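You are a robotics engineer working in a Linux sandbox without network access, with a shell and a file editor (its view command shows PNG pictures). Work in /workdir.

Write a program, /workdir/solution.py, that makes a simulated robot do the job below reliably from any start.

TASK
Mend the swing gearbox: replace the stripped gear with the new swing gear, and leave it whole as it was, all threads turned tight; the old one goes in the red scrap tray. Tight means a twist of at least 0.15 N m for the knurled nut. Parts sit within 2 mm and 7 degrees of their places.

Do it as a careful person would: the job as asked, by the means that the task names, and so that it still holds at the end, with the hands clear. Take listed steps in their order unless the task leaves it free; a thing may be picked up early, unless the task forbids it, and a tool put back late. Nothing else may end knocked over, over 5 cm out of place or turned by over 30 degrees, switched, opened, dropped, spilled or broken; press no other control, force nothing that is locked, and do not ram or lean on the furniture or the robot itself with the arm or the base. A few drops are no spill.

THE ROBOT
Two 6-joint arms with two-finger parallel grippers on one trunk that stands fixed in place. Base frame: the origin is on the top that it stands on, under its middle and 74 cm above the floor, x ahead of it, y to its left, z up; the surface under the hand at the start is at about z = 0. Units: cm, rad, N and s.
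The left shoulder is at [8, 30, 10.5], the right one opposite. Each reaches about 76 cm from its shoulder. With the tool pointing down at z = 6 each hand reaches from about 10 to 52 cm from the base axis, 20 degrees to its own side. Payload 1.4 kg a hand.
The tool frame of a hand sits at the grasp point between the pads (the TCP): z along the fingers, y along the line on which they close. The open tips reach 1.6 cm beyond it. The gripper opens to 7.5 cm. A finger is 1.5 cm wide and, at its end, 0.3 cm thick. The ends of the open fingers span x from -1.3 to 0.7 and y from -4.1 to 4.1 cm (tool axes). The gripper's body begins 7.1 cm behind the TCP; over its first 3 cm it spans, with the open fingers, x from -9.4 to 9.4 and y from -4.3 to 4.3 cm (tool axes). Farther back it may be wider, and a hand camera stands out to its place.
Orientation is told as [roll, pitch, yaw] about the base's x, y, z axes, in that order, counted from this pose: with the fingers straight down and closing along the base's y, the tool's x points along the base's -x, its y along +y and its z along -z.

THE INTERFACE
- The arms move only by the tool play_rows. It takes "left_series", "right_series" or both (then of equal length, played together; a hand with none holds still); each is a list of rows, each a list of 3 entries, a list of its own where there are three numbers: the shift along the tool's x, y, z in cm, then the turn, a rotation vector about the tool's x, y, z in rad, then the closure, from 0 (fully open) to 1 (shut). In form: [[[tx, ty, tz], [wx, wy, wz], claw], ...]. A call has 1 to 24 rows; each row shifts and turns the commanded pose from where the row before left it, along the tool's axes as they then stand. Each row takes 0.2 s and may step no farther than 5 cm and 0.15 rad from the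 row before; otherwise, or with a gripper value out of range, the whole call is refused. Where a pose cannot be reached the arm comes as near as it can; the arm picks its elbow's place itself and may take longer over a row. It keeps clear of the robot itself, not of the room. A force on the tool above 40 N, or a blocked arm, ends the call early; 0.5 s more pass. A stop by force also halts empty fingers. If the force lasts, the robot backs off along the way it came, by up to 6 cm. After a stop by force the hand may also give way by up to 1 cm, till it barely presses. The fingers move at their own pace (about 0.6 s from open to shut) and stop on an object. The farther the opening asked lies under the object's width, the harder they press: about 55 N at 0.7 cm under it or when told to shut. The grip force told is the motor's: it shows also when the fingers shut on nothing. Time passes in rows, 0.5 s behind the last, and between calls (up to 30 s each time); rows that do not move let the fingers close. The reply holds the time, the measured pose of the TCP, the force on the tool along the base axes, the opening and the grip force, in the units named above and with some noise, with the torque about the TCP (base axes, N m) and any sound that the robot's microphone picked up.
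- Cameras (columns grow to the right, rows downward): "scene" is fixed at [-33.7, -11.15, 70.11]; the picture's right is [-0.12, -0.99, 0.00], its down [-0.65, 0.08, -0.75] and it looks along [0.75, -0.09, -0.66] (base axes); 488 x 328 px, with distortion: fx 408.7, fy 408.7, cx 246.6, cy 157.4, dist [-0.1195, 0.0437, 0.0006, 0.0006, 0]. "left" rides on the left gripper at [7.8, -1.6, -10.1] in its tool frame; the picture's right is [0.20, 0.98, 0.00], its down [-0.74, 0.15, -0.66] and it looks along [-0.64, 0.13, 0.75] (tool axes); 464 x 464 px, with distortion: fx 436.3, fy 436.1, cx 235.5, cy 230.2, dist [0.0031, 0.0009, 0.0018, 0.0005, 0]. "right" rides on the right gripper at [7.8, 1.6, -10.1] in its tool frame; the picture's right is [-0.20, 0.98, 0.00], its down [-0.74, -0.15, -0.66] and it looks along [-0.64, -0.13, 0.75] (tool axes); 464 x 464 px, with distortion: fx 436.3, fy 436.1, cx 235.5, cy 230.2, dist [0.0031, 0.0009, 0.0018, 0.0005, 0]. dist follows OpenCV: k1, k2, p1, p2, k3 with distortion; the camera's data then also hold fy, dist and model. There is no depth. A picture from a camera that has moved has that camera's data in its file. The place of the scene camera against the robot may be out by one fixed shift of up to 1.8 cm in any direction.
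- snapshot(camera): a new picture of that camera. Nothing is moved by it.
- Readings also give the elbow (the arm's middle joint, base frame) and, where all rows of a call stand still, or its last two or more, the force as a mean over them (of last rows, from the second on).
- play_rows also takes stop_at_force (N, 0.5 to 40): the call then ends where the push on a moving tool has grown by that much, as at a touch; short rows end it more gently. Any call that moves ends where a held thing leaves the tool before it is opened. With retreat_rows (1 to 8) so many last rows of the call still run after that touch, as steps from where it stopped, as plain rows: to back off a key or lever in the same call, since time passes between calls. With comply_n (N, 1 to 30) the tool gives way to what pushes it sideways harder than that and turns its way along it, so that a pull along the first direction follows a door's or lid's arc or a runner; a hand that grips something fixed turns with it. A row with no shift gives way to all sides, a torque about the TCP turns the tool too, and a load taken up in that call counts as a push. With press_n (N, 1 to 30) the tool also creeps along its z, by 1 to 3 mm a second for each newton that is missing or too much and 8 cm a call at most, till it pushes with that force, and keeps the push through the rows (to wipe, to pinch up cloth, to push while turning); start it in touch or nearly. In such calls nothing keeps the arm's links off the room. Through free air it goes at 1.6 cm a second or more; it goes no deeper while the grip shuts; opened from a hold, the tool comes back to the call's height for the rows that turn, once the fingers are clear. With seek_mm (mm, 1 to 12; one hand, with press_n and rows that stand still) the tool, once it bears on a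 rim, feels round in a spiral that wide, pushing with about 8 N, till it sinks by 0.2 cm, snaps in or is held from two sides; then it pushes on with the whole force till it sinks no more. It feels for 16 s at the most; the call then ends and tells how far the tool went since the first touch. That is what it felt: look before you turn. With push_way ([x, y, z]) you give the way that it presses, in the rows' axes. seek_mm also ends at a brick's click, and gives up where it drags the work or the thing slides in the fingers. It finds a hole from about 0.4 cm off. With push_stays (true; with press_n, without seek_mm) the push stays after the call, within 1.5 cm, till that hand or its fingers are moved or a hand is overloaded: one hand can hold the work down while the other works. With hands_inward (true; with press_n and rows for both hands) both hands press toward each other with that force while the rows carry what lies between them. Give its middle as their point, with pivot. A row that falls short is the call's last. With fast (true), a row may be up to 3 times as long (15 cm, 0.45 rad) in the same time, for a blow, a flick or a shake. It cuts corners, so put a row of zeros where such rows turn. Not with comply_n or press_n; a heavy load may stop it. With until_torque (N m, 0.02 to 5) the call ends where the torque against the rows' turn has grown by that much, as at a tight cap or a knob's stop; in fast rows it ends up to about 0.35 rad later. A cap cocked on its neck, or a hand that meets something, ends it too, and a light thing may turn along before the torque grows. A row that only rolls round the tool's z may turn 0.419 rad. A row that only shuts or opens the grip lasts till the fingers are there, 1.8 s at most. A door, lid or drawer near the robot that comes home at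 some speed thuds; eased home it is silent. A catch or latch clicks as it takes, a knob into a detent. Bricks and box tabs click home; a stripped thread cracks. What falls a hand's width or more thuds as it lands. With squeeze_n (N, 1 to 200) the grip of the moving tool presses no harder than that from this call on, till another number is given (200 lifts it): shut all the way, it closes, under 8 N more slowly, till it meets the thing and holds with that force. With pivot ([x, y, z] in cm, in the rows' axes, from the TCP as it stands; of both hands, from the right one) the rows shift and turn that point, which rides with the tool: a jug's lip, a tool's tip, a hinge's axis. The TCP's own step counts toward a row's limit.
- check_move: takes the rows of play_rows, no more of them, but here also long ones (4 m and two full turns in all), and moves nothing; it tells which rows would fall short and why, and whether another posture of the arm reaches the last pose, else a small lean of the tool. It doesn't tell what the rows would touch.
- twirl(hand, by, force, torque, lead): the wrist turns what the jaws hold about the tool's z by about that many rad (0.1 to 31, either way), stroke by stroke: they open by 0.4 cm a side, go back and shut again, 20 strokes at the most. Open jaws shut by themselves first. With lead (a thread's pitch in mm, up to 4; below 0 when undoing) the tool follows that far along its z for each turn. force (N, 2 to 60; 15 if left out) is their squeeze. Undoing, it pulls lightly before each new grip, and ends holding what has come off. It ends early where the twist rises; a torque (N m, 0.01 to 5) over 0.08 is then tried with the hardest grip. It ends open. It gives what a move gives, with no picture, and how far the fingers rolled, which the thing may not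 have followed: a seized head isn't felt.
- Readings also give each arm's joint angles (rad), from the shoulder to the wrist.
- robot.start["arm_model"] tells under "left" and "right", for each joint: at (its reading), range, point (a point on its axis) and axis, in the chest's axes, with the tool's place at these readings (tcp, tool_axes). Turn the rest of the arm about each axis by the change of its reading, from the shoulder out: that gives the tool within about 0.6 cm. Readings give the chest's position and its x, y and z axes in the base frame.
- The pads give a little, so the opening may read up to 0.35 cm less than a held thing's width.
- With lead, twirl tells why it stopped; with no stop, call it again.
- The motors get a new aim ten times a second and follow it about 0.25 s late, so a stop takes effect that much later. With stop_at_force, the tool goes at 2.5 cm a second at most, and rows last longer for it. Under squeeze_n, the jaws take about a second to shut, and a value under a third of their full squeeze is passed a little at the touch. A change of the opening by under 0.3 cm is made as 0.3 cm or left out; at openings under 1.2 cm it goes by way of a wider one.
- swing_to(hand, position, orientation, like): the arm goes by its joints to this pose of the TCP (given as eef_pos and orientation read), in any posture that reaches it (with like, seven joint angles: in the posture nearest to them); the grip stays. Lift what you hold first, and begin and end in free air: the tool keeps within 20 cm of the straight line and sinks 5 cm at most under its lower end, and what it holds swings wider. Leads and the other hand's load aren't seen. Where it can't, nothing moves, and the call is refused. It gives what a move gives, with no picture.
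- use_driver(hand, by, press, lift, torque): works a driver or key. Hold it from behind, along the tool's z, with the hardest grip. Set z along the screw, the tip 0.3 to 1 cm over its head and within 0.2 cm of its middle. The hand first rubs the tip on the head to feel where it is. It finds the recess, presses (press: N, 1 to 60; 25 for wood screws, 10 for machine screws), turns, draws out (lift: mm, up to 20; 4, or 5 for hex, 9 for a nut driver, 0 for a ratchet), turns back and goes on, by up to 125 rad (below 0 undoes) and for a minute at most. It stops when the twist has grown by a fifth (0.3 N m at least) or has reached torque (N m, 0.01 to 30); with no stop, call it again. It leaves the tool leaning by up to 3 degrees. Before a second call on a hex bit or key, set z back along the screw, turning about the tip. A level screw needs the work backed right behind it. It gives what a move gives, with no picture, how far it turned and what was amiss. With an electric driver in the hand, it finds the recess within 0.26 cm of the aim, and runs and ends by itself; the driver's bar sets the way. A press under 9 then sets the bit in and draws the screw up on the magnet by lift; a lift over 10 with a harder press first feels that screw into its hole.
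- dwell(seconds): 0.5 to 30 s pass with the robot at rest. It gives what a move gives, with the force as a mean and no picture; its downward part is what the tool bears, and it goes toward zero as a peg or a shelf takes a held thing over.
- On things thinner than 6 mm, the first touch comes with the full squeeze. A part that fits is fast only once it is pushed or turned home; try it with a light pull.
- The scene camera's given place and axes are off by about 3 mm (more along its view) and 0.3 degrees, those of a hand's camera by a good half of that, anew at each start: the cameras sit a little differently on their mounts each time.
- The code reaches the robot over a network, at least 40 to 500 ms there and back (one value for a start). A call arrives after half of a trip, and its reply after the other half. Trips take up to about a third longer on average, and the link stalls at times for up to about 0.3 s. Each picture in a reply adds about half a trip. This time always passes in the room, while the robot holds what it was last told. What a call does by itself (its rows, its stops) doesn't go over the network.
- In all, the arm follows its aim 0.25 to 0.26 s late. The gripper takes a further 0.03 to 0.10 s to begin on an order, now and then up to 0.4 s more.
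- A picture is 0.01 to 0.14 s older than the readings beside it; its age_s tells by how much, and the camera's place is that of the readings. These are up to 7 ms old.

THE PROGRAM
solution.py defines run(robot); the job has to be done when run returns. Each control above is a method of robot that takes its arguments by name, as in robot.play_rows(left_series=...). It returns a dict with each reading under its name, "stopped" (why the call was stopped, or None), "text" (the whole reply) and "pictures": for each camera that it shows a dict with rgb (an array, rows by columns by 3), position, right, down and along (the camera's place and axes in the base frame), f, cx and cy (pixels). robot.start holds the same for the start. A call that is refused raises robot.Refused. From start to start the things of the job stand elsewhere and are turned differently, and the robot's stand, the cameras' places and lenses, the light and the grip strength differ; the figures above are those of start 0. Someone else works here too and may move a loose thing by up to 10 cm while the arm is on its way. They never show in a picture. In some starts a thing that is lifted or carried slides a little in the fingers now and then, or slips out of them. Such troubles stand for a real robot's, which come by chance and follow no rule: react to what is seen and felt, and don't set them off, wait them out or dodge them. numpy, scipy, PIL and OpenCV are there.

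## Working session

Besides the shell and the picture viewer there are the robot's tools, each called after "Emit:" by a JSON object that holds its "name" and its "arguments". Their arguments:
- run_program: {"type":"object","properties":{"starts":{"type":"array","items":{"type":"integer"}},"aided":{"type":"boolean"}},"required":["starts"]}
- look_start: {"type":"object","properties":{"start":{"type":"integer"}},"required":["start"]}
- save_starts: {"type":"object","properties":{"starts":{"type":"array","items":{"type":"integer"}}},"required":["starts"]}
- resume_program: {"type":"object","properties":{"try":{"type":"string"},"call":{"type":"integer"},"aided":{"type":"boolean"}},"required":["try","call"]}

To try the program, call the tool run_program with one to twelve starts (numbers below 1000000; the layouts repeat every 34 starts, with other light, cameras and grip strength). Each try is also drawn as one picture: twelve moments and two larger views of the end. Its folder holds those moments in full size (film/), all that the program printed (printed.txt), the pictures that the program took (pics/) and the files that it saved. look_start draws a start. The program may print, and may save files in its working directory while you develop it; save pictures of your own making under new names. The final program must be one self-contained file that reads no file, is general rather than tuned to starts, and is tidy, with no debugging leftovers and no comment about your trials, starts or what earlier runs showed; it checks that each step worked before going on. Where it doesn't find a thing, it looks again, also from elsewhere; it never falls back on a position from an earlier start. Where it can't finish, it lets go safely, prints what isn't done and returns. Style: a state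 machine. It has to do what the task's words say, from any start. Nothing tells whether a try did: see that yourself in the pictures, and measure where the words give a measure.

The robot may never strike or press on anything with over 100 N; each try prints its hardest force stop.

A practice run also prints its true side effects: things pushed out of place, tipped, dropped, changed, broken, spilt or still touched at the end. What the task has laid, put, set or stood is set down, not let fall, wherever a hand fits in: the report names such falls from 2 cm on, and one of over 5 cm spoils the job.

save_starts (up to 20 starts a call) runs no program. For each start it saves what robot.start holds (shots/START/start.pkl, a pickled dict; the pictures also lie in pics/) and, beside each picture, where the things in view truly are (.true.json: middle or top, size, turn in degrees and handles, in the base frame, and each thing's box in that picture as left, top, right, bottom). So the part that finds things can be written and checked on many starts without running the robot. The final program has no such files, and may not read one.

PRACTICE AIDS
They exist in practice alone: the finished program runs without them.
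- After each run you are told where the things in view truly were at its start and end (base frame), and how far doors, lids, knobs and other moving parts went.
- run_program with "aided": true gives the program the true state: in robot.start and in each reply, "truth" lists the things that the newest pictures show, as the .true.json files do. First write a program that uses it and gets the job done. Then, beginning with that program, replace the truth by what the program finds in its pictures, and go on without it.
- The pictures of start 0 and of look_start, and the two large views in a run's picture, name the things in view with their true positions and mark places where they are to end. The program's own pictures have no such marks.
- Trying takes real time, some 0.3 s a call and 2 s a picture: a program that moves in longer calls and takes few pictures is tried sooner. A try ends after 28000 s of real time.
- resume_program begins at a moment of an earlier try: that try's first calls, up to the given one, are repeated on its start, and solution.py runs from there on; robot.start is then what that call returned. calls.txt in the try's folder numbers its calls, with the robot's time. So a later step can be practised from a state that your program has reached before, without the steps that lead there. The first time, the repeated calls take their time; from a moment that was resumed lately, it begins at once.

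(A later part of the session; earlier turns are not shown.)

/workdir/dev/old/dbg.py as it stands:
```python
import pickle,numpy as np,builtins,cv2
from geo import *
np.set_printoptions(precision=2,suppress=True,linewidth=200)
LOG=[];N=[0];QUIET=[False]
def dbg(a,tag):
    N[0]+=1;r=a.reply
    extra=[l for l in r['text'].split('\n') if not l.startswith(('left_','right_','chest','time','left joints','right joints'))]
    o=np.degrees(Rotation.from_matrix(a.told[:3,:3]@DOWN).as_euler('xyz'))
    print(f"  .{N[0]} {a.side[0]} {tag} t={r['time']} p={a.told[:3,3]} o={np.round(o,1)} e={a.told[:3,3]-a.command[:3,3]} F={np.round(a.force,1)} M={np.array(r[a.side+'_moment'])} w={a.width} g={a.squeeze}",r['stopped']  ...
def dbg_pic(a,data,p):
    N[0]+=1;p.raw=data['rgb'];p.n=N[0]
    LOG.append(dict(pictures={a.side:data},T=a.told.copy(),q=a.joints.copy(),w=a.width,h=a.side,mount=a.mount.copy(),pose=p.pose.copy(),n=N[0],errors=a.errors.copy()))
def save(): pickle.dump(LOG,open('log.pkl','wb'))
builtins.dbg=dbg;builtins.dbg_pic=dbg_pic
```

```bash
cd /workdir && cat dev/models.py dev/arm.py
```

```text
from vis import *

# ---------------------------------------------------------------- the things' shapes
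# A part's frame has its origin under its middle, z up. The gearbox's lies on the table under
# the cover's middle, with x along the line of the studs and y toward the motor.

FINGER = np.array([(-5.18, 0.18, -4), (-3.53, 0.1, -2), (-2.6, 0.03, -1), (-1.72, -0.03, 0), (-1.01, -0.03, 0.8),
                   (-0.39, -0.03, 1.45), (0.57, 0, 1.53), (0.74, 0.19, 1.4), (0.71, 0.33, 0.9), (0.72, 0.48, 0),
                   (0.67, 0.68, -1), (0.74, 0.97, -2), (0.72, 1.43, -3), (0.74, 1.81, -4)])


def finger_edges(width):
    shape = Shape()
    for side in (1, -1):
        corners = ((FINGER + [0, width / 2, 0]) * [1, side, 1])[::-side]
        for start, end in zip(corners, corners[1:]):
            shape.line(start, end, 6, -1)
    return shape.block(-1.5, 0, -9, -7, 3.5, 6, 0.1)


def hand_points(width):
    """Points on the fingers and round the gripper's body, in the tool's frame."""
    finger = np.vstack([FINGER, (FINGER[1:] + FINGER[:-1]) / 2]) + [0, width / 2, 0]
    body = [(x, y, z) for x in np.linspace(-9.4, 9.4, 11) for y in (-4.3, -2, 0, 2, 4.3) for z in (-7.1, -12)]
    return np.vstack([finger, finger * [1, -1, 1], body])


def finger_bodies(width):
    """The fingers and the gripper's body in the tool's frame. A cut is z, x from, x to, thickness."""
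    cuts = [(1.55, -0.4, 0.72, 0.2), (-1.8, -3.4, 0.75, 0.9), (-7.5, -8.0, 0.75, 3.2)]
    bodies = [hull([(x, side * (width / 2 + y), z) for z, low, high, thick in pair for x in (low, high)
                    for y in (0, thick)]) for side in (1, -1) for pair in (cuts[:2], cuts[1:])]
    return bodies + Shape().block(-1.5, 0, -9, -7, 3.7, 6, 0.1).bodies


def stand_shape():
    """The base plate and the motor."""
    shape = Shape().rim(0, 2.8, 0.87, 8.5, 7.5, 0.1, 130, -1, FAR).rim(0, 2.8, 0.39, 8.5, 7.5, 0.1, 130, -1, NEAR)
    axis = shift(-3.6, 0, 4.3) @ frame(axes=rot((-np.pi / 2, 0, 0)))
    return shape.block(0, 2.8, 0, 0.87, 8.5, 7.5, 0.1).drum(0, 0, 3.7, 8.6, 3.3, axis).drum(0, 0, 2, 4, 0.8, axis)


def slot_shape():
    """The motor's cooling slots."""
    shape = Shape()
    for number in range(-4, 5):
        place = shift(-3.6, 0, 4.31) @ frame(axes=rot((0, number * np.pi / 12, 0))) @ shift(z=3.32)
        corners = apply(place, [(0.15, 4.8, 0), (0.15, 7.2, 0), (-0.15, 7.2, 0), (-0.15, 4.8, 0)])
        for k in range(4):
            shape.line(corners[k], corners[(k + 1) % 4], (4, 1)[k % 2], -1)
    return shape


def case_shape():
    return Shape().block(0, 0, 0, 5.4, 4.6, 2.8, 0.9).block(0, 0, 0, 5.4, 6.4, 0.8, 0.8)


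def open_case_shape():
    shape = Shape().rim(0, 0, 5.4, 4.61, 2.81, 0.91, 110, where=lambda points: abs(points[:, 1]) > 1)
    shape.rim(0, 0, 5.4, 6.43, 0.81, 0.81, 90, where=lambda points: abs(points[:, 0]) > 4.8)
    shape.rim(0, 0, 5.4, 4.3, 2.5, 0.6, 110, -1)
    for side in (1, -1):
        shape.block(side * 4.45, 0, 0, 5.4, 0.15, 2.3, 0.01).block(0, side * 2.65, 0, 5.4, 4, 0.15, 0.01)
        shape.block(side * 5.5, 0, 0, 5.4, 0.9, 0.8, 0.7).drum(side * 5.6, 0, 5.4, 7.2, 0.25)
    return shape


def cover_shape():
    def beside_ears(points):
        return abs(points[:, 1]) > 1

    shape = Shape().rim(0, 0, 0.92, 4.61, 2.81, 0.92, 120, 0, FAR, beside_ears)
    shape.rim(0, 0, 0.04, 4.61, 2.81, 0.92, 120, 0, NEAR, beside_ears)
    shape.rim(0, 0, 0.92, 6.43, 0.81, 0.81, 100, 0, FAR, lambda points: abs(points[:, 0]) > 4.8)
    shape.ring(-1.4, 0, 1.31, 0.73, 24, -1).ring(-1.4, 0, 1.31, 1.04, 24).rim(1.65, 0, 2.13, 1.47, 0.18, 0.02, 16)
    shape.block(0, 0, 0, 0.9, 4.6, 2.8, 0.9).block(0, 0, 0, 0.9, 6.4, 0.8, 0.8)
    return shape.block(1.65, 0, 0, 2.05, 1.4, 0.2, 0.01).drum(-1.4, 0, 0, 1.2, 1.0)


def nut_shape():
    shape = Shape().ring(0, 0, 1.4, 1.13, 30).ring(0, 0, 1.4, 0.28, 10).ring(0, 0, 0.53, 1.13, 30, 0, NEAR)
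    return shape.flank(0, 0, 0.6, 1.35, 1.13, 4).drum(0, 0, 0.55, 1.38, 1.1)


def gear_shape():
    shape = Shape().ring(0, 0, 2.2, 0.7, 24).ring(0, 0, 2.2, 0.325, 12, -1).flank(0, 0, 0.7, 2.1, 0.7, 5)
    return shape.drum(0, 0, 0, 2.15, 0.7).drum(0, 0, 0, 0.55, 2.05)


def wheel_shape():
    shape = Shape().ring(0, 0, 4.98, 0.66, 20, 0, FAR).ring(0, 0, 5.2, 0.45, 12).flank(0, 0, 1.7, 4.9, 0.66, 12)
    return shape.ring(0, 0, 1.6, 0.66, 12, 0, NEAR).drum(0, 0, 0, 4.9, 0.64).drum(0, 0, 0.8, 1.55, 1.55)
from models import *

# ---------------------------------------------------------------- the arms

JOINTS = [0, 1, 3, 4, 5, 6]   # the third of the seven joints that are told does not move
FULL_OPEN = 7.5
NEAREST = 13.0                # how near its own foot a hand may travel
SPARE = 0.06                  # rad that a planned pose leaves to the joints' ends


class Trouble(Exception):
    """A step has not worked."""


class Chain:
    """An arm's kinematics, from the model that comes with the start."""

    def __init__(self, start, side):
        model = start["arm_model"][side]
        chest = frame(start["chest position"], np.array(start["chest axes"]).T)
        self.home = np.array(model["at"])[JOINTS]
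        self.limits = np.array(model["range"])[JOINTS]
        self.points = apply(chest, np.array(model["point"])[JOINTS])
        self.axes = np.array(model["axis"])[JOINTS] @ chest[:3, :3].T
        self.axes /= np.linalg.norm(self.axes, axis=1)[:, None]
        self.tool = chest @ frame(model["tcp"], Rotation.from_matrix(np.array(model["tool_axes"]).T).as_matrix())
        self.foot = self.points[0, :2]

    def links(self, angles):
        """The tool's pose, and a point on each joint's axis and that axis."""
        pose, points, axes = np.eye(4), [], []
        turns = Rotation.from_rotvec(self.axes * (angles - self.home)[:, None]).as_matrix()
        for point, axis, turn in zip(self.points, self.axes, turns):
            points.append(apply(pose, point))
            axes.append(pose[:3, :3] @ axis)
            pose = pose @ frame(point - turn @ point, turn)
        return pose @ self.tool, np.array(points), np.array(axes)

    def pose(self, angles):
        return self.links(angles)[0]

    def bearing(self, place):
        return float(np.arctan2(place[1] - self.foot[1], place[0] - self.foot[0]))

    def range(self, place):
        return norm(place[:2] - self.foot)

    def angles(self, pose):
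        """The joint angles for a pose, whatever their ranges; None where it is too far."""
        guess, bearing = self.home.copy(), self.bearing(pose[:3, 3])
        guess[0] = bearing * self.axes[0, 2]
        guess[5] = wrap(heading(pose @ frame(axes=DOWN)) - bearing) * self.axes[5, 2]
        for _ in range(30):
            now, points, axes = self.links(guess)
            miss = np.r_[pose[:3, 3] - now[:3, 3], 20 * rotvec(pose[:3, :3] @ now[:3, :3].T)]
            if abs(miss).max() < 1e-3:
                return guess
            slopes = np.vstack([np.cross(axes, now[:3, 3] - points).T, 20 * axes.T])
            step = slopes.T @ np.linalg.solve(slopes @ slopes.T + 0.3 * np.eye(6), miss)
            guess = guess + step * min(1.0, 0.5 / abs(step).max())
        return None


class Arm:
    """One arm. Its poses are true ones: the readings plus their errors, as far as these are learnt."""

    def __init__(self, robot, side, start):
        self.robot, self.side = robot, side
        self.chain = Chain(start, side)
        # The six joints' errors, the height's error, and the gearbox's x, y and turn.
        self.errors = np.zeros(10)
        self.spread = np.diag(np.square([0.02, 0.02, 0.02, 0.04, 0.04, 0.06, 0.4, 0, 0, 0]))
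        self.read(start)
        self.command = self.told
        self.claw = 0.0
        picture = Picture(start["pictures"][side])
        self.mount = self.told_mount = inv(self.told) @ picture.told
        self.mount_share = 0.0
        self.learn_mount(picture)

    def read(self, reply):
        self.reply = reply
        axes = Rotation.from_euler("xyz", reply[self.side + "_orientation"]).as_matrix() @ DOWN
        self.told = frame(reply[self.side + "_eef_pos"], axes)
        self.width = reply[self.side + "_grip_width"]

    # What is learnt

    def learn_mount(self, picture):
        """Finds how the camera sits on the hand from where it shows the open fingers."""
        expected = inv(self.told_mount)
        tool, share = picture.fit(finger_edges(self.width), expected, expected, [0.15] * 3 + [0.0025] * 3,
                                  (14, 10, 8, 6, 4, 3, 2))
        if share > max(self.mount_share, 0.4):
            self.mount, self.mount_share = inv(tool), share

    def learn_errors(self, seen, moved):
        """A Kalman step on a sighting of the gearbox, which stands level on the table."""
        angles = self.chain.angles(self.told)

        def miss(errors):
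            sighting = shift(z=errors[6]) @ self.chain.pose(angles + errors[:6]) @ self.mount @ seen
            return gap(shift(*errors[7:9]) @ spin(errors[9]), sighting)

        if moved:
            sighting = self.pose @ self.mount @ seen
            self.errors[7:] = *sighting[:2, 3], heading(sighting)
            self.spread[7:] = self.spread[:, 7:] = 0
            self.spread[7:, 7:] = np.diag([9.0, 9.0, 0.1])
        self.spread += np.diag(np.square([0.0005] * 6 + [0.02] * 3 + [0.001]))
        before, noise = self.errors.copy(), np.diag(np.square([0.08] * 3 + [0.005] * 3))
        for _ in range(3):
            now = miss(self.errors)
            slopes = np.array([miss(self.errors + 1e-5 * axis) - now for axis in np.eye(10)]).T / 1e-5
            gain = self.spread @ slopes.T @ np.linalg.inv(slopes @ self.spread @ slopes.T + noise)
            self.errors = before - gain @ (now + slopes @ (before - self.errors))
        self.spread -= gain @ slopes @ self.spread

    def true(self, told):
        angles = self.chain.angles(told)
        return told if angles is None else shift(z=self.errors[6]) @ self.chain.pose(angles + self.errors[:6])

    def angles(self, pose):
        angles = self.chain.angles(shift(z=-self.errors[6]) @ pose)
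        return None if angles is None else angles - self.errors[:6]

    def asked(self, pose):
        """The command for a true pose."""
        angles = self.angles(pose)
        return pose if angles is None else self.chain.pose(angles)

    @property
    def pose(self):
        return self.true(self.told)

    # Planning

    def reaches(self, pose):
        angles, (low, high) = self.angles(pose), self.chain.limits.T
        return angles is not None and bool(((angles > low + SPARE) & (angles < high - SPARE)).all())

    def facing(self, place, roll=0.0, lean=0.0, sway=0.0):
        """A tool pose: rolled against its bearing, the fingers leaning away from the arm's foot and to the side."""
        axes = rot((sway, -lean, 0)) @ rot((0, 0, roll)) @ DOWN
        return shift(*place) @ spin(self.chain.bearing(place)) @ frame(axes=axes)

    def stance(self, pose):
        """The roll, lean and sway of a tool pose."""
        axes = rot((0, 0, -self.chain.bearing(pose[:3, 3]))) @ pose[:3, :3] @ DOWN
        swing = np.cross(UP, axes[:, 2]) / np.sinc(tilt(pose) / np.pi)
        return heading(frame(axes=rot(-swing) @ axes)), -swing[1], swing[0]

    def reachable(self, place, roll=0.0, lean=0.0, sway=0.0):
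        """The pose at this place that leans no more than the arm needs to get there, or None."""
        poses = (self.facing(place, roll, more, sway) for more in np.arange(lean, 0.9, 0.04))
        return next(filter(self.reaches, poses), None)

    def above(self, pose, height):
        """The pose raised to a height, leaning as far as that takes."""
        return self.reachable(np.r_[pose[:2, 3], max(height, pose[2, 3])], *self.stance(pose))

    def lookout(self, inward):
        """A pose near the arm's foot that overlooks the table at this angle toward the robot's middle."""
        bearing = -inward if self.side == "left" else inward
        return self.facing(np.r_[self.chain.foot + 14 * np.array([np.cos(bearing), np.sin(bearing)]), 15.5], 0, 0.12)

    def viewpoint(self, target, height, roll=0.0, row=-0.22):
        """A pose at this height from which the camera shows the target clear of the fingers, or None."""
        way = self.chain.bearing(target) + roll
        for back in np.arange(0.0, 22, 1.5):
            place = np.r_[target[:2] - back * np.array([np.cos(way), np.sin(way)]), height]
            pose = self.reachable(place, wrap(way - self.chain.bearing(place)))
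            if pose is not None:
                seen = apply(inv(pose @ self.mount), target)
                if seen[1] > row * seen[2] or self.chain.range(place) < NEAREST - 2:
                    return pose
        return None

    def line(self, start, goal, step):
        """Commands along the straight way between two."""
        way = gap(start, goal)
        count = int(max(1, np.ceil(norm(way[:3]) / step), np.ceil(norm(way[3:]) / 0.14)))
        return [start @ nudge(way * (k + 1) / count) for k in range(count)]

    # Moving

    def play(self, commands, may_stop=False, **options):
        """Plays one row for each command. Returns why it was stopped, if it may stop."""
        for first in range(0, len(commands), 24):
            rows = []
            for command in commands[first:first + 24]:
                step = gap(self.command, command)
                rows.append([step[:3].tolist(), step[3:].tolist(), self.claw])
                self.command = command
            self.read(self.robot.play_rows(**{self.side + "_series": rows}, **options))
            dbg(self, len(rows), options)
            stopped = self.reply["stopped"] or ("out of reach" if "out of reach" in self.reply["text"] else None)
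            if stopped:
                self.command = self.told
                if may_stop:
                    return stopped
                raise Trouble(f"the {self.side} arm was stopped: {stopped}")
        return None

    def sync(self):
        """In free air no joint rests farther from its command than its friction allows."""
        now, asked = self.chain.angles(self.told), self.chain.angles(self.command)
        if now is not None and asked is not None:
            self.command = self.chain.pose(now + np.clip(asked - now, -0.007, 0.007))

    def move(self, goal, step=1.5, **options):
        return self.play(self.line(self.command, self.asked(goal), step), **options)

    def rise(self, by, step=1.0):
        """Moves straight up. Returns how far the hand has followed."""
        start = self.told[2, 3]
        self.move(shift(z=by) @ self.true(self.command), step)
        return self.told[2, 3] - start

    def travel(self, goal, height=0.0):
        """Goes up to a height, across at that height, and down to the goal."""
        if goal is None:
            raise Trouble(f"the {self.side} arm does not reach far enough")
        self.sync()
        start = self.true(self.command)
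        ends = [start[:3, 3], goal[:3, 3]]
        corners = [ends[0]] + [np.r_[end[:2], max(end[2], height)] for end in ends] + [ends[1]]
        stances = np.repeat([self.stance(start), self.stance(goal)], 2, axis=0)
        nearest = min(NEAREST, *map(self.chain.range, ends))
        commands = [self.command]
        for leg in range(3):
            way, turn = corners[leg + 1] - corners[leg], stances[leg + 1] - stances[leg]
            count = int(np.ceil(max(norm(way) / 2.4, norm(turn) / 0.12) - 0.1))
            for share in np.arange(1, count + 1) / max(count, 1):
                place = corners[leg] + share * way
                place[:2] += (place[:2] - self.chain.foot) * max(0.0, nearest / self.chain.range(place) - 1)
                pose = self.reachable(place, *(stances[leg] + share * turn))
                if pose is not None:
                    commands += self.line(commands[-1], self.asked(pose), 3.0)
        self.play(commands[1:] + self.line(commands[-1], self.asked(goal), 3.0))

    def settle(self, goal, within=0.05, tries=6):
        """Goes to a pose in free air and works off what the joints' friction leaves."""
        aim = self.asked(goal)
        for attempt in range(tries):
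            self.sync()
            miss = gap(self.told, aim)
            if norm(miss[:3]) < within and norm(miss[3:]) < within / 5:
                break
            far = attempt == 0 and norm(miss[:3]) > 0.5
            self.play(self.line(self.command, aim if far else self.command @ nudge(0.8 * miss), 1.0))

    def lower(self, goal, step=0.3):
        """Feels its way straight down to a pose, keeping to that line. True if something bears it."""
        self.sync()
        aim, slack, aside = self.asked(goal), self.told[2, 3] - self.command[2, 3], np.zeros(2)
        while self.told[2, 3] - self.command[2, 3] - slack < 0.35:
            left = self.told[2, 3] - aim[2, 3]
            if left < 0.05:
                return False
            line = self.asked(shift(z=left) @ goal)
            trim = np.clip(aside + 0.6 * (line[:2, 3] - self.told[:2, 3]), -0.35, 0.35) - aside
            drop = min(step, left + 0.05)
            aside += trim
            way = self.asked(shift(z=left - drop) @ goal)[:3, 3] - line[:3, 3] + np.r_[trim, 0]
            self.play([shift(*way / 2) @ self.command, shift(*way) @ self.command])
        return True

    def wiggle(self, middle, radius):
        """Circles and rocks a little about a point while the push stays."""
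        start, commands = self.command, []
        for k in range(1, 25):
            size, angle = np.sin(k * np.pi / 24), k * np.pi / 4
            swing = size * np.array([radius * np.cos(angle), radius * np.sin(angle), -0.2, 0.025 * np.sin(0.6 * angle),
                                     0.025 * np.cos(0.6 * angle), 0.04 * np.sin(1.4 * angle)])
            commands.append(shift(*middle) @ nudge(swing) @ shift(*-middle) @ start)
        self.play(commands)

    def turn(self, axis, angle, step, rise=0.0, **options):
        """Turns the hand about the upright through a point, anticlockwise seen from above."""
        start, count = self.true(self.command), int(np.ceil(abs(angle) / step))
        poses = [shift(*axis + UP * rise * share) @ spin(angle * share) @ shift(*-axis) @ start
                 for share in np.arange(1, count + 1) / max(count, 1)]
        return self.play([self.asked(pose) for pose in poses], may_stop=True, fast=step > 0.14, **options)

    def open(self, width):
        self.claw = float(np.clip(1 - width / FULL_OPEN, 0, 1))
        self.play([self.command])
        self.sync()

    def shut(self, force):
        self.claw = 1.0
        self.play([self.command], squeeze_n=force)

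    def look(self):
        data = self.robot.snapshot(camera=self.side)["pictures"][self.side]
        picture = Picture(data)
        if self.width > FULL_OPEN - 0.1 and self.mount_share < 0.8:
            self.learn_mount(picture)
        picture.pose = self.pose @ self.mount
        picture.screens = [planes @ self.mount for planes in finger_bodies(self.width)]
        dbg_pic(self, data, picture)
        return picture
```

```bash
cd /workdir && cat dev/parts.py dev/bench.py dev/dbg.py
```

```text
from arm import *

# ---------------------------------------------------------------- the parts

SEAT, LOOSE, HAND, SCRAP = "in its place", "on the table", "in the hand", "in the scrap tray"
PITCH = 0.08   # of the studs' thread


@dataclass(eq=False)
class Part:
    """A part of the gearbox. Its pose is in the gearbox's frame, the room's or the tool's, as it is at."""

    name: str
    shape: Shape
    seat: np.ndarray        # its pose in the mended gearbox
    top: float
    radius: float           # of the discs that make its footprint
    hang: float             # the TCP's height over its bottom when it is held
    width: float            # what the grip then reads
    opening: float
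    squeeze: float
    gates: tuple            # heights of its bottom at which it is lined up on the way in
    rest: float             # the height at which it comes to rest when put in
    discs: tuple = (0.0,)   # x of those discs
    teeth: tuple = ()       # the height, number and radius of its teeth
    keyed: bool = False     # it goes back turned as it was
    fin: bool = False       # it is held by a fin along its x
    threaded: bool = False
    at: str = SEAT
    pose: np.ndarray = None

    def __post_init__(self):
        self.pose = self.seat

    def outline(self):
        """The shape with its teeth as a plain rim."""
        if not self.teeth:
            return self.shape
        height, _, radius = self.teeth
        return Shape(self.shape).ring(0, 0, height, radius + 0.02, 36).ring(0, 0, height - 0.6, radius + 0.05, 24, 0, NEAR)

    def fit(self, picture, base, offset, doubt, tries):
        """Fits the part, expected at base @ offset, with the doubt in base's axes. Returns its pose and share."""
        pose, share = picture.fit_near(self.outline().placed(offset), base, doubt, tries, (7, 5, 3, 2))
        if not self.teeth:
            return pose @ offset, share
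        fine, results = Shape(self.shape).teeth(*self.teeth), []
        for start in (pose, base):
            for phase in np.arange(-2, 2) * np.pi / 2 / self.teeth[1]:
                turned = offset @ spin(phase)
                fitted, share = picture.fit(fine.placed(turned), start, base, doubt, (4, 3, 2, 2))
                results.append((fitted @ turned, share))
        return max(results, key=lambda result: result[1])

    def holds(self):
        """The tool's poses, in the part's frame, at which it can be gripped, each with what it costs."""
        for lean in (0.0, 0.12, -0.12, 0.24, -0.24, 0.34, 0.44, 0.52, 0.6):
            for turn in (0, np.pi) if self.fin else np.arange(24) * np.pi / 12:
                place = shift(1.5) @ spin(turn) @ shift(-0.3) if self.fin else spin(turn)
                yield place @ frame(self.hang * UP, rot((0, -lean, 0)) @ DOWN), 12 * abs(lean)


def make_nut(name, x):
    return Part(name, nut_shape(), shift(x, 0, 6.3), top=1.4, radius=1.2, hang=2.15, width=2.15, opening=3.3,
                squeeze=25, gates=(7.6,), rest=6.75, threaded=True)


def make_gear(name):
    return Part(name, gear_shape(), shift(1.6, 0, 3), top=2.2, radius=2.3, hang=2.45, width=1.3, opening=2.3,
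                squeeze=35, gates=(5.9, 4.9), rest=3.0, teeth=(0.6, 44, 2.175))


def make_wheel():
    return Part("worm wheel", wheel_shape(), shift(-1.4, 0, 3), top=5.2, radius=1.8, hang=5.2, width=1.2, opening=2.7,
                squeeze=40, gates=(5.8, 4.9), rest=3.0, teeth=(1.6, 34, 1.68), keyed=True)


def make_cover():
    return Part("cover", cover_shape(), shift(0, 0, 5.4), top=2.1, radius=3.2, hang=2.62, width=0.32, opening=2.0,
                squeeze=45, gates=(8.6, 7.5), rest=5.4, discs=(-3.5, 0.0, 3.5), keyed=True, fin=True)
from parts import *

# ---------------------------------------------------------------- what is known of the work

GOOD = 0.55   # the share of a thing's edges that makes a sighting
BEARINGS = np.radians([50, 25, 0, 75, -25]), np.radians([-12, 12, 37, 62, 87, -37])


class Bench:
    """Where the gearbox, its parts and the trays are, and the looks that keep this up to date."""

    def __init__(self, robot):
        self.robot = robot
        self.arms = [Arm(robot, side, robot.start) for side in ("left", "right")]
        self.arm = None
        self.box, self.box_share = None, GOOD
        self.trays, self.tray_merits = {}, {RED: 0.3, BLUE: 0.25}
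        self.plan = Plan()
        self.nuts = [make_nut("first nut", 5.6), make_nut("second nut", -5.6)]
        self.cover, self.wheel = make_cover(), make_wheel()
        self.old_gear, self.new_gear = make_gear("stripped gear"), make_gear("new gear")
        self.new_gear.at, self.new_gear.pose = LOOSE, None
        self.parts = self.nuts + [self.cover, self.wheel, self.old_gear, self.new_gear]
        self.grip, self.grip_share = None, 0.0   # how the held part lay in the hand when it was taken

    @property
    def held(self):
        return next((part for part in self.parts if part.at == HAND), None)

    def where(self, part):
        """The part's pose in the room."""
        return {SEAT: self.box, HAND: self.arm.pose}.get(part.at, np.eye(4)) @ part.pose

    def box_shape(self, without=None):
        """The gearbox as it now stands, in its own frame."""
        shapes = [stand_shape(), case_shape() if self.cover.at == SEAT else open_case_shape()]
        for part in self.parts:
            if part.at == SEAT and part is not without:
                plain = part in (self.cover, self.wheel) and norm(gap(part.seat, part.pose)[:3]) < 0.05
                shapes.append(part.shape.placed(part.pose, edges=plain))
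        return Shape(*shapes)

    def bodies(self, without=None):
        """The bodies of the gearbox and of the loose parts, in the room."""
        shapes = [part.shape.placed(part.pose) for part in self.parts
                  if part.at == LOOSE and part.pose is not None and part is not without]
        return Shape(self.box_shape(without).placed(self.box), *shapes).bodies

    def room(self, tool, width, without):
        """How far the hand at this pose keeps from the table, the robot's columns and all other bodies."""
        fixed = Shape().drum(0, 0, 0, 60, 6)
        for arm in self.arms:
            if arm is not self.arm:
                fixed.drum(*arm.chain.foot, 0, 40, 7)
        points = apply(tool, hand_points(width))
        return min(points[:, 2].min(), clearance(points, fixed.bodies + self.bodies(without)))

    # The gearbox

    def find_box(self, picture):
        """Searches a picture for the gearbox. Returns its pose in the camera's frame and its share."""
        feet = np.array([arm.chain.foot for arm in self.arms])
        places = Plan.CELLS[np.linalg.norm(Plan.CELLS[:, None, :2] - feet, axis=2).min(axis=1) < 48]
        places = places[picture.shows(places + 4 * UP) & (places[:, 0] > 3)]
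        best, shape, doubt = (None, 0.0), self.box_shape(), [2, 2, 2, 0.05, 0.05, 0.15]
        if len(places):
            for pose in picture.scan(shape, places, [spin(turn) for turn in np.arange(36) * np.pi / 18], 1.0):
                expected = inv(picture.pose) @ pose
                seen, share = picture.fit_near(shape, expected, 0.4 * np.array(doubt), 3, (14, 12, 9, 6, 4, 3))
                seen, share = picture.fit(Shape(shape, slot_shape()), seen, expected, doubt, (5, 3, 2, 2))
                share *= min(1.0, len(picture.in_view(shape, seen)[0]) / 160)
                best = max(best, (seen, share), key=lambda result: result[1])
        dbg_log('find_box %.2f' % best[1], None if best[0] is None else (picture.pose @ best[0])[:3, 3])
        return best

    def adopt_box(self, picture, seen):
        """Takes a sighting of the gearbox, and learns the arm's errors from it."""
        change = gap(self.box, picture.pose @ seen)
        moved = not self.arm.errors.any() or norm(change[:2]) > 1.0 or abs(change[5]) > 0.1
        self.arm.learn_errors(seen, moved)
        picture.pose = self.arm.pose @ self.arm.mount
        self.box = picture.pose @ seen
        dbg_box(self, picture, seen, change, moved)

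    def sight_box(self, picture, search):
        """Refits the gearbox where it should be; with search, also wherever else in the picture."""
        shape, expected, doubt = self.box_shape(), inv(picture.pose) @ self.box, np.array([0.3] * 3 + [0.012] * 3)
        seen, share = expected, 0.0
        if len(picture.in_view(shape, expected)[0]) >= (50 if search else 120):
            for tries, reaches in ((1, (7, 5, 3)), (8, (14, 9, 6, 4, 3))):
                if share < 0.65:
                    seen, _ = picture.fit_near(shape, expected, doubt * (1.5 if tries > 1 else 1), tries, reaches)
                    seen, share = picture.fit(Shape(shape, slot_shape()), seen, expected, doubt, (3, 2, 2))
        dbg_note(picture, box=share)
        if share < GOOD and search:
            seen, share = self.find_box(picture)
        if share >= GOOD:
            self.adopt_box(picture, seen)
        return share >= GOOD

    def view_box(self, rolls=(0.0,)):
        """Looks at the whole gearbox from above; where it is gone, from all round the arm's foot."""
        for roll in rolls:
            view = self.arm.viewpoint(apply(self.box, (0, 2.8, 3)), self.carry_height() + 2, roll, -0.1)
            if view is not None:
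                self.arm.travel(view, self.carry_height())
                if not self.sight_box(self.look(), True) and not any(
                        self.sight_box(picture, True) for picture in self.sweep(np.concatenate(BEARINGS))):
                    raise Trouble("the gearbox is not to be seen")

    # The parts

    def sight_held(self, picture, part):
        """Finds how the part lies in the fingers; it may have slid."""
        tool = inv(self.arm.mount)
        seen, share = part.fit(picture, tool, self.grip, [0.12, 0.08, 0.12, 0.01, 0.015, 0.02], 3)
        if share < max(0.65, self.grip_share - 0.1):
            slid, slid_share = part.fit(picture, tool, self.grip, [0.4, 0.1, 0.5, 0.03, 0.2, 0.05], 24)
            if slid_share > share + 0.06:
                self.grip = self.arm.mount @ slid
                seen, share = part.fit(picture, tool, self.grip, [0.12, 0.08, 0.12, 0.01, 0.03, 0.02], 3)
                self.grip_share = share
        dbg_part(self, picture, part, seen, share, self.arm.mount @ seen)
        self.grip_share = max(self.grip_share, share)
        if share < 0.35:
            raise Trouble(f"the {part.name} is not seen in the hand")
        part.pose = self.arm.mount @ seen
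        picture.screens += part.shape.placed(seen).bodies

    def sight_seated(self, picture, part, play):
        """Measures how high a part sits on its pin or stud, within this play."""
        shape = Shape(part.shape)
        expected = inv(picture.pose) @ self.where(part)
        screens = picture.screens
        picture.screens = screens + self.box_shape(part).placed(inv(picture.pose) @ self.box).bodies[:-1 if 0 else None]
        if part.threaded:
            picture.screens = screens
        seen, share = part.fit(picture, expected, np.eye(4), [0.03, 0.03, play, 0.006, 0.006, 0.02], 3 if play < 0.4 else 10)
        picture.screens = screens
        found = inv(self.box) @ picture.pose @ seen
        dbg_part(self, picture, part, seen, share, found)
        if share >= 0.45:
            part.pose = shift(z=found[2, 3] - part.pose[2, 3]) @ part.pose
        return share >= 0.45

    def sight_loose(self, picture, part, around=0.0):
        """Refits a part that stands on the table; with around, searches that far from where it was."""
        poses, best = [part.pose], (None, 0.0)
        for searching in (False, True):
            if searching and around and best[1] < GOOD:
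                step = 0.4 if part.fin else 0.25
                places = grid(part.pose[:3, 3], around, step)
                places = places[picture.shows(places + part.top / 2 * UP)]
                turns = [spin(turn) for turn in np.arange(48) * np.pi / 24] if part.fin else [frame(axes=part.pose[:3, :3])]
                poses = picture.scan(part.outline(), places, turns, step, 5) if len(places) else []
            elif searching:
                break
            for pose in poses:
                doubt = [0.3, 0.3, 0.3, 0.012, 0.012, 0.05 if part.fin else 0.02]
                seen, share = part.fit(picture, inv(picture.pose) @ pose, np.eye(4), doubt, 6)
                share *= min(1.0, len(picture.in_view(part.outline(), seen)[0]) / 45)
                if not self.taken(picture.pose @ seen, part):
                    best = max(best, (seen, share), key=lambda result: result[1])
        dbg_part(self, picture, part, best[0], best[1], None if best[0] is None else picture.pose @ best[0])
        if best[1] >= GOOD:
            found = picture.pose @ best[0]
            part.pose = shift(*found[:3, 3]) @ spin(heading(found))
        return best[1] >= GOOD

    def taken(self, pose, part):
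        """Whether another part is known to be at this pose."""
        return any(norm(gap(self.where(other), pose)[:3]) < 1.2 for other in self.parts
                   if other is not part and other.pose is not None)

    def view_loose(self, part):
        """Looks for a loose part where it was, then all round that place."""
        middle = part.pose[:3, 3]
        around = [np.zeros(3)] + [apply(spin(self.arm.chain.bearing(middle) + turn), (8, 0, 0))
                                  for turn in np.arange(6) * np.pi / 3 + np.pi]
        for offset in around:
            view = self.arm.viewpoint(middle + offset, self.carry_height())
            if view is not None:
                self.arm.travel(view, self.carry_height())
                picture = self.look()
                self.sight_box(picture, False)
                if self.sight_loose(picture, part, 16):
                    return
        raise Trouble(f"the {part.name} is not to be seen")

    # The table

    def note_trays(self, picture):
        plan = Plan().draw(picture, 1.0)
        for colour, least in self.tray_merits.items():
            place, merit = plan.tray(colour)
            if merit > least and min(arm.chain.range(place) for arm in self.arms) < 64:
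                self.trays[colour], self.tray_merits[colour] = place, merit
                dbg_log('tray', colour, place, '%.2f' % merit)

    def view_tray(self, colour):
        """Brings a tray under the hand's camera and returns its middle."""
        for _ in range(5):
            place = self.trays[colour]
            self.tray_merits[colour] = 0.25
            self.arm.travel(self.arm.viewpoint(place, self.carry_height(), 0, -0.18), self.carry_height())
            self.note_trays(self.look())
            if self.tray_merits[colour] == 0.25:
                for picture in self.sweep(np.concatenate(BEARINGS)):
                    self.note_trays(picture)
            elif norm(self.trays[colour] - place) < 3.5:
                return self.trays[colour]
        raise Trouble("a tray is not to be seen")

    def spots(self, part):
        """Poses on bare table, clear of all else, where the part can stand; the handiest first."""
        cells = Plan.CELLS
        ranges = np.linalg.norm(cells[:, :2] - self.arm.chain.foot, axis=1)
        keep = (ranges > 18) & (ranges < 40) & (self.plan.distances([OTHER], 5).ravel() > 9)
        cells, costs = cells[keep], (np.linalg.norm(cells - self.box[:3, 3], axis=1) + 0.4 * abs(ranges - 25))[keep]
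        for cell in cells[np.argsort(costs)]:
            for roll in (0.0, 0.6, -0.6, 1.2, -1.2):
                turn = self.arm.chain.bearing(cell) + roll - heading(inv(part.pose) @ frame(axes=DOWN))
                if self.bare(shift(*cell) @ spin(turn), part):
                    yield shift(*cell) @ spin(turn)

    def bare(self, pose, part):
        """Whether the table is bare under and around the part at this pose."""
        discs = apply(pose, np.outer(part.discs, (1, 0, 0)))
        if (self.plan.at(self.plan.bare, discs) < part.radius + 2).any():
            return False
        beside = np.maximum(abs(apply(inv(self.box), discs)[:, :2] - (0, 2.8)) - (8.5, 7.5), 0)
        others = [(apply(other.pose, (x, 0, 0)), other.radius) for other in self.parts for x in other.discs
                  if other.at == LOOSE and other.pose is not None]
        return (np.linalg.norm(beside, axis=1).min() > part.radius + 3
                and all(np.linalg.norm(discs - place, axis=1).min() > part.radius + radius + 4 for place, radius in others))

    # Looking

    def carry_height(self):
        """The TCP's height at which the hand and what it holds pass over the gearbox."""
        return 10.0 + (self.held.hang if self.held else 2.0)

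    def look(self):
        """A picture from the working hand. It keeps the held part and the table's plan up to date."""
        picture = self.arm.look()
        if self.held:
            self.sight_held(picture, self.held)
        if self.arm.errors.any():
            self.plan.draw(picture, 0.0, [planes @ picture.pose for planes in self.bodies()])
        return picture

    def sweep(self, bearings):
        for bearing in bearings:
            self.arm.travel(self.arm.lookout(bearing), self.carry_height())
            yield self.look()
import pickle,numpy as np,builtins,cv2,os
from geo import *
np.set_printoptions(precision=2,suppress=True,linewidth=220)
LOG=[];N=[0];F=[None];JOB=[None];STATES=[]
def dbg_log(*a):
    if F[0] is None: F[0]=open('log.txt','w')
    print(*a,file=F[0],flush=True)
def dbg(a,n,opt):
    N[0]+=1;r=a.reply
    extra=[l for l in r['text'].split('\n') if not l.startswith(('left_','right_','chest','time','left joints','right joints'))]
    dbg_log(f"    .{N[0]} {a.side[0]}{n} {opt or ''} t={r['time']} p={a.told[:3,3]} s={np.round(np.degrees(a.stance(a.told)))} e={a.told[:3,3]-a.command[:3,3]} F={np.round(r[a.side+'_force'])} Mz={r[a.side+'_moment'][2]} w={a.width} g={r[a.side+'_grasp_force']}",r['stopped'] or '',*extra)
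def dbg_pic(a,data,p):
    N[0]+=1;p.n=N[0];ok,png=cv2.imencode('.png',data['rgb'])
    p.rec=dict(data={k:v for k,v in data.items() if k!='rgb'},png=png,T=a.told.copy(),w=a.width,h=a.side,mount=a.mount.copy(),pose=p.pose.copy(),n=N[0],errors=a.errors.copy(),fits=[],state=STATES[-1][1] if STATES else '');LOG.append(p.rec)
def dbg_note(p,**k): p.__dict__.update(k)
def dbg_box(b,p,seen,change,moved):
    p.rec['fits'].append(('box',seen,[(q.name,q.at,q.pose) for q in b.parts]));p.rec['pose']=p.pose.copy()
    dbg_log(f"  #{p.n} box {getattr(p,'box',0):.2f} d={change[:3]} {np.degrees(change[3:]).round(1)} z={b.box[2,3]:.2f} tilt={np.degrees(tilt(b.box)):.1f}",'MOVED' if moved else '')
def dbg_part(b,p,part,seen,share,pose):
    if seen is not None: p.rec['fits'].append((part.name,seen,share))
    dbg_log(f"  #{p.n} {part.name} {part.at.split()[-1]} {share:.2f}",*([] if pose is None else [pose[:3,3],np.degrees(pose[:2,2]).round(1),'%.0f'%np.degrees(heading(pose))]))
def dbg_state(j,state):
    JOB[0]=j;name=state.__name__+(' '+j.part.name if j.steps else '')
    dbg_log(f"== {name} (call {N[0]}, t={j.arm.reply['time'] if j.arm else 0})")
    snap=dict(parts=[(p.at,p.pose) for p in j.parts],steps=len(j.steps),side=j.arm and j.arm.side,arms=[{k:getattr(a,k) for k in('errors','spread','command','claw','mount','told_mount','mount_share','chain')} for a in j.arms],
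              rest={k:v for k,v in j.__dict__.items() if k not in('robot','arms','arm','nuts','cover','wheel','old_gear','new_gear','parts','steps')})
    STATES.append((N[0],name,pickle.dumps(snap)))
def dbg_plan(j):
    pal=np.array([[0,0,0],[90,140,190],[0,0,255],[255,0,0],[200,200,200]],np.uint8);cv2.imwrite('plan.png',cv2.resize(pal[j.plan.colours][::-1,::-1],None,fx=4,fy=4,interpolation=0))
def save(): pickle.dump(LOG,open('log.pkl','wb'));pickle.dump(STATES,open('states.pkl','wb'))
for k,v in list(globals().items()):
    if k.startswith('dbg'): setattr(builtins,k,v)
```

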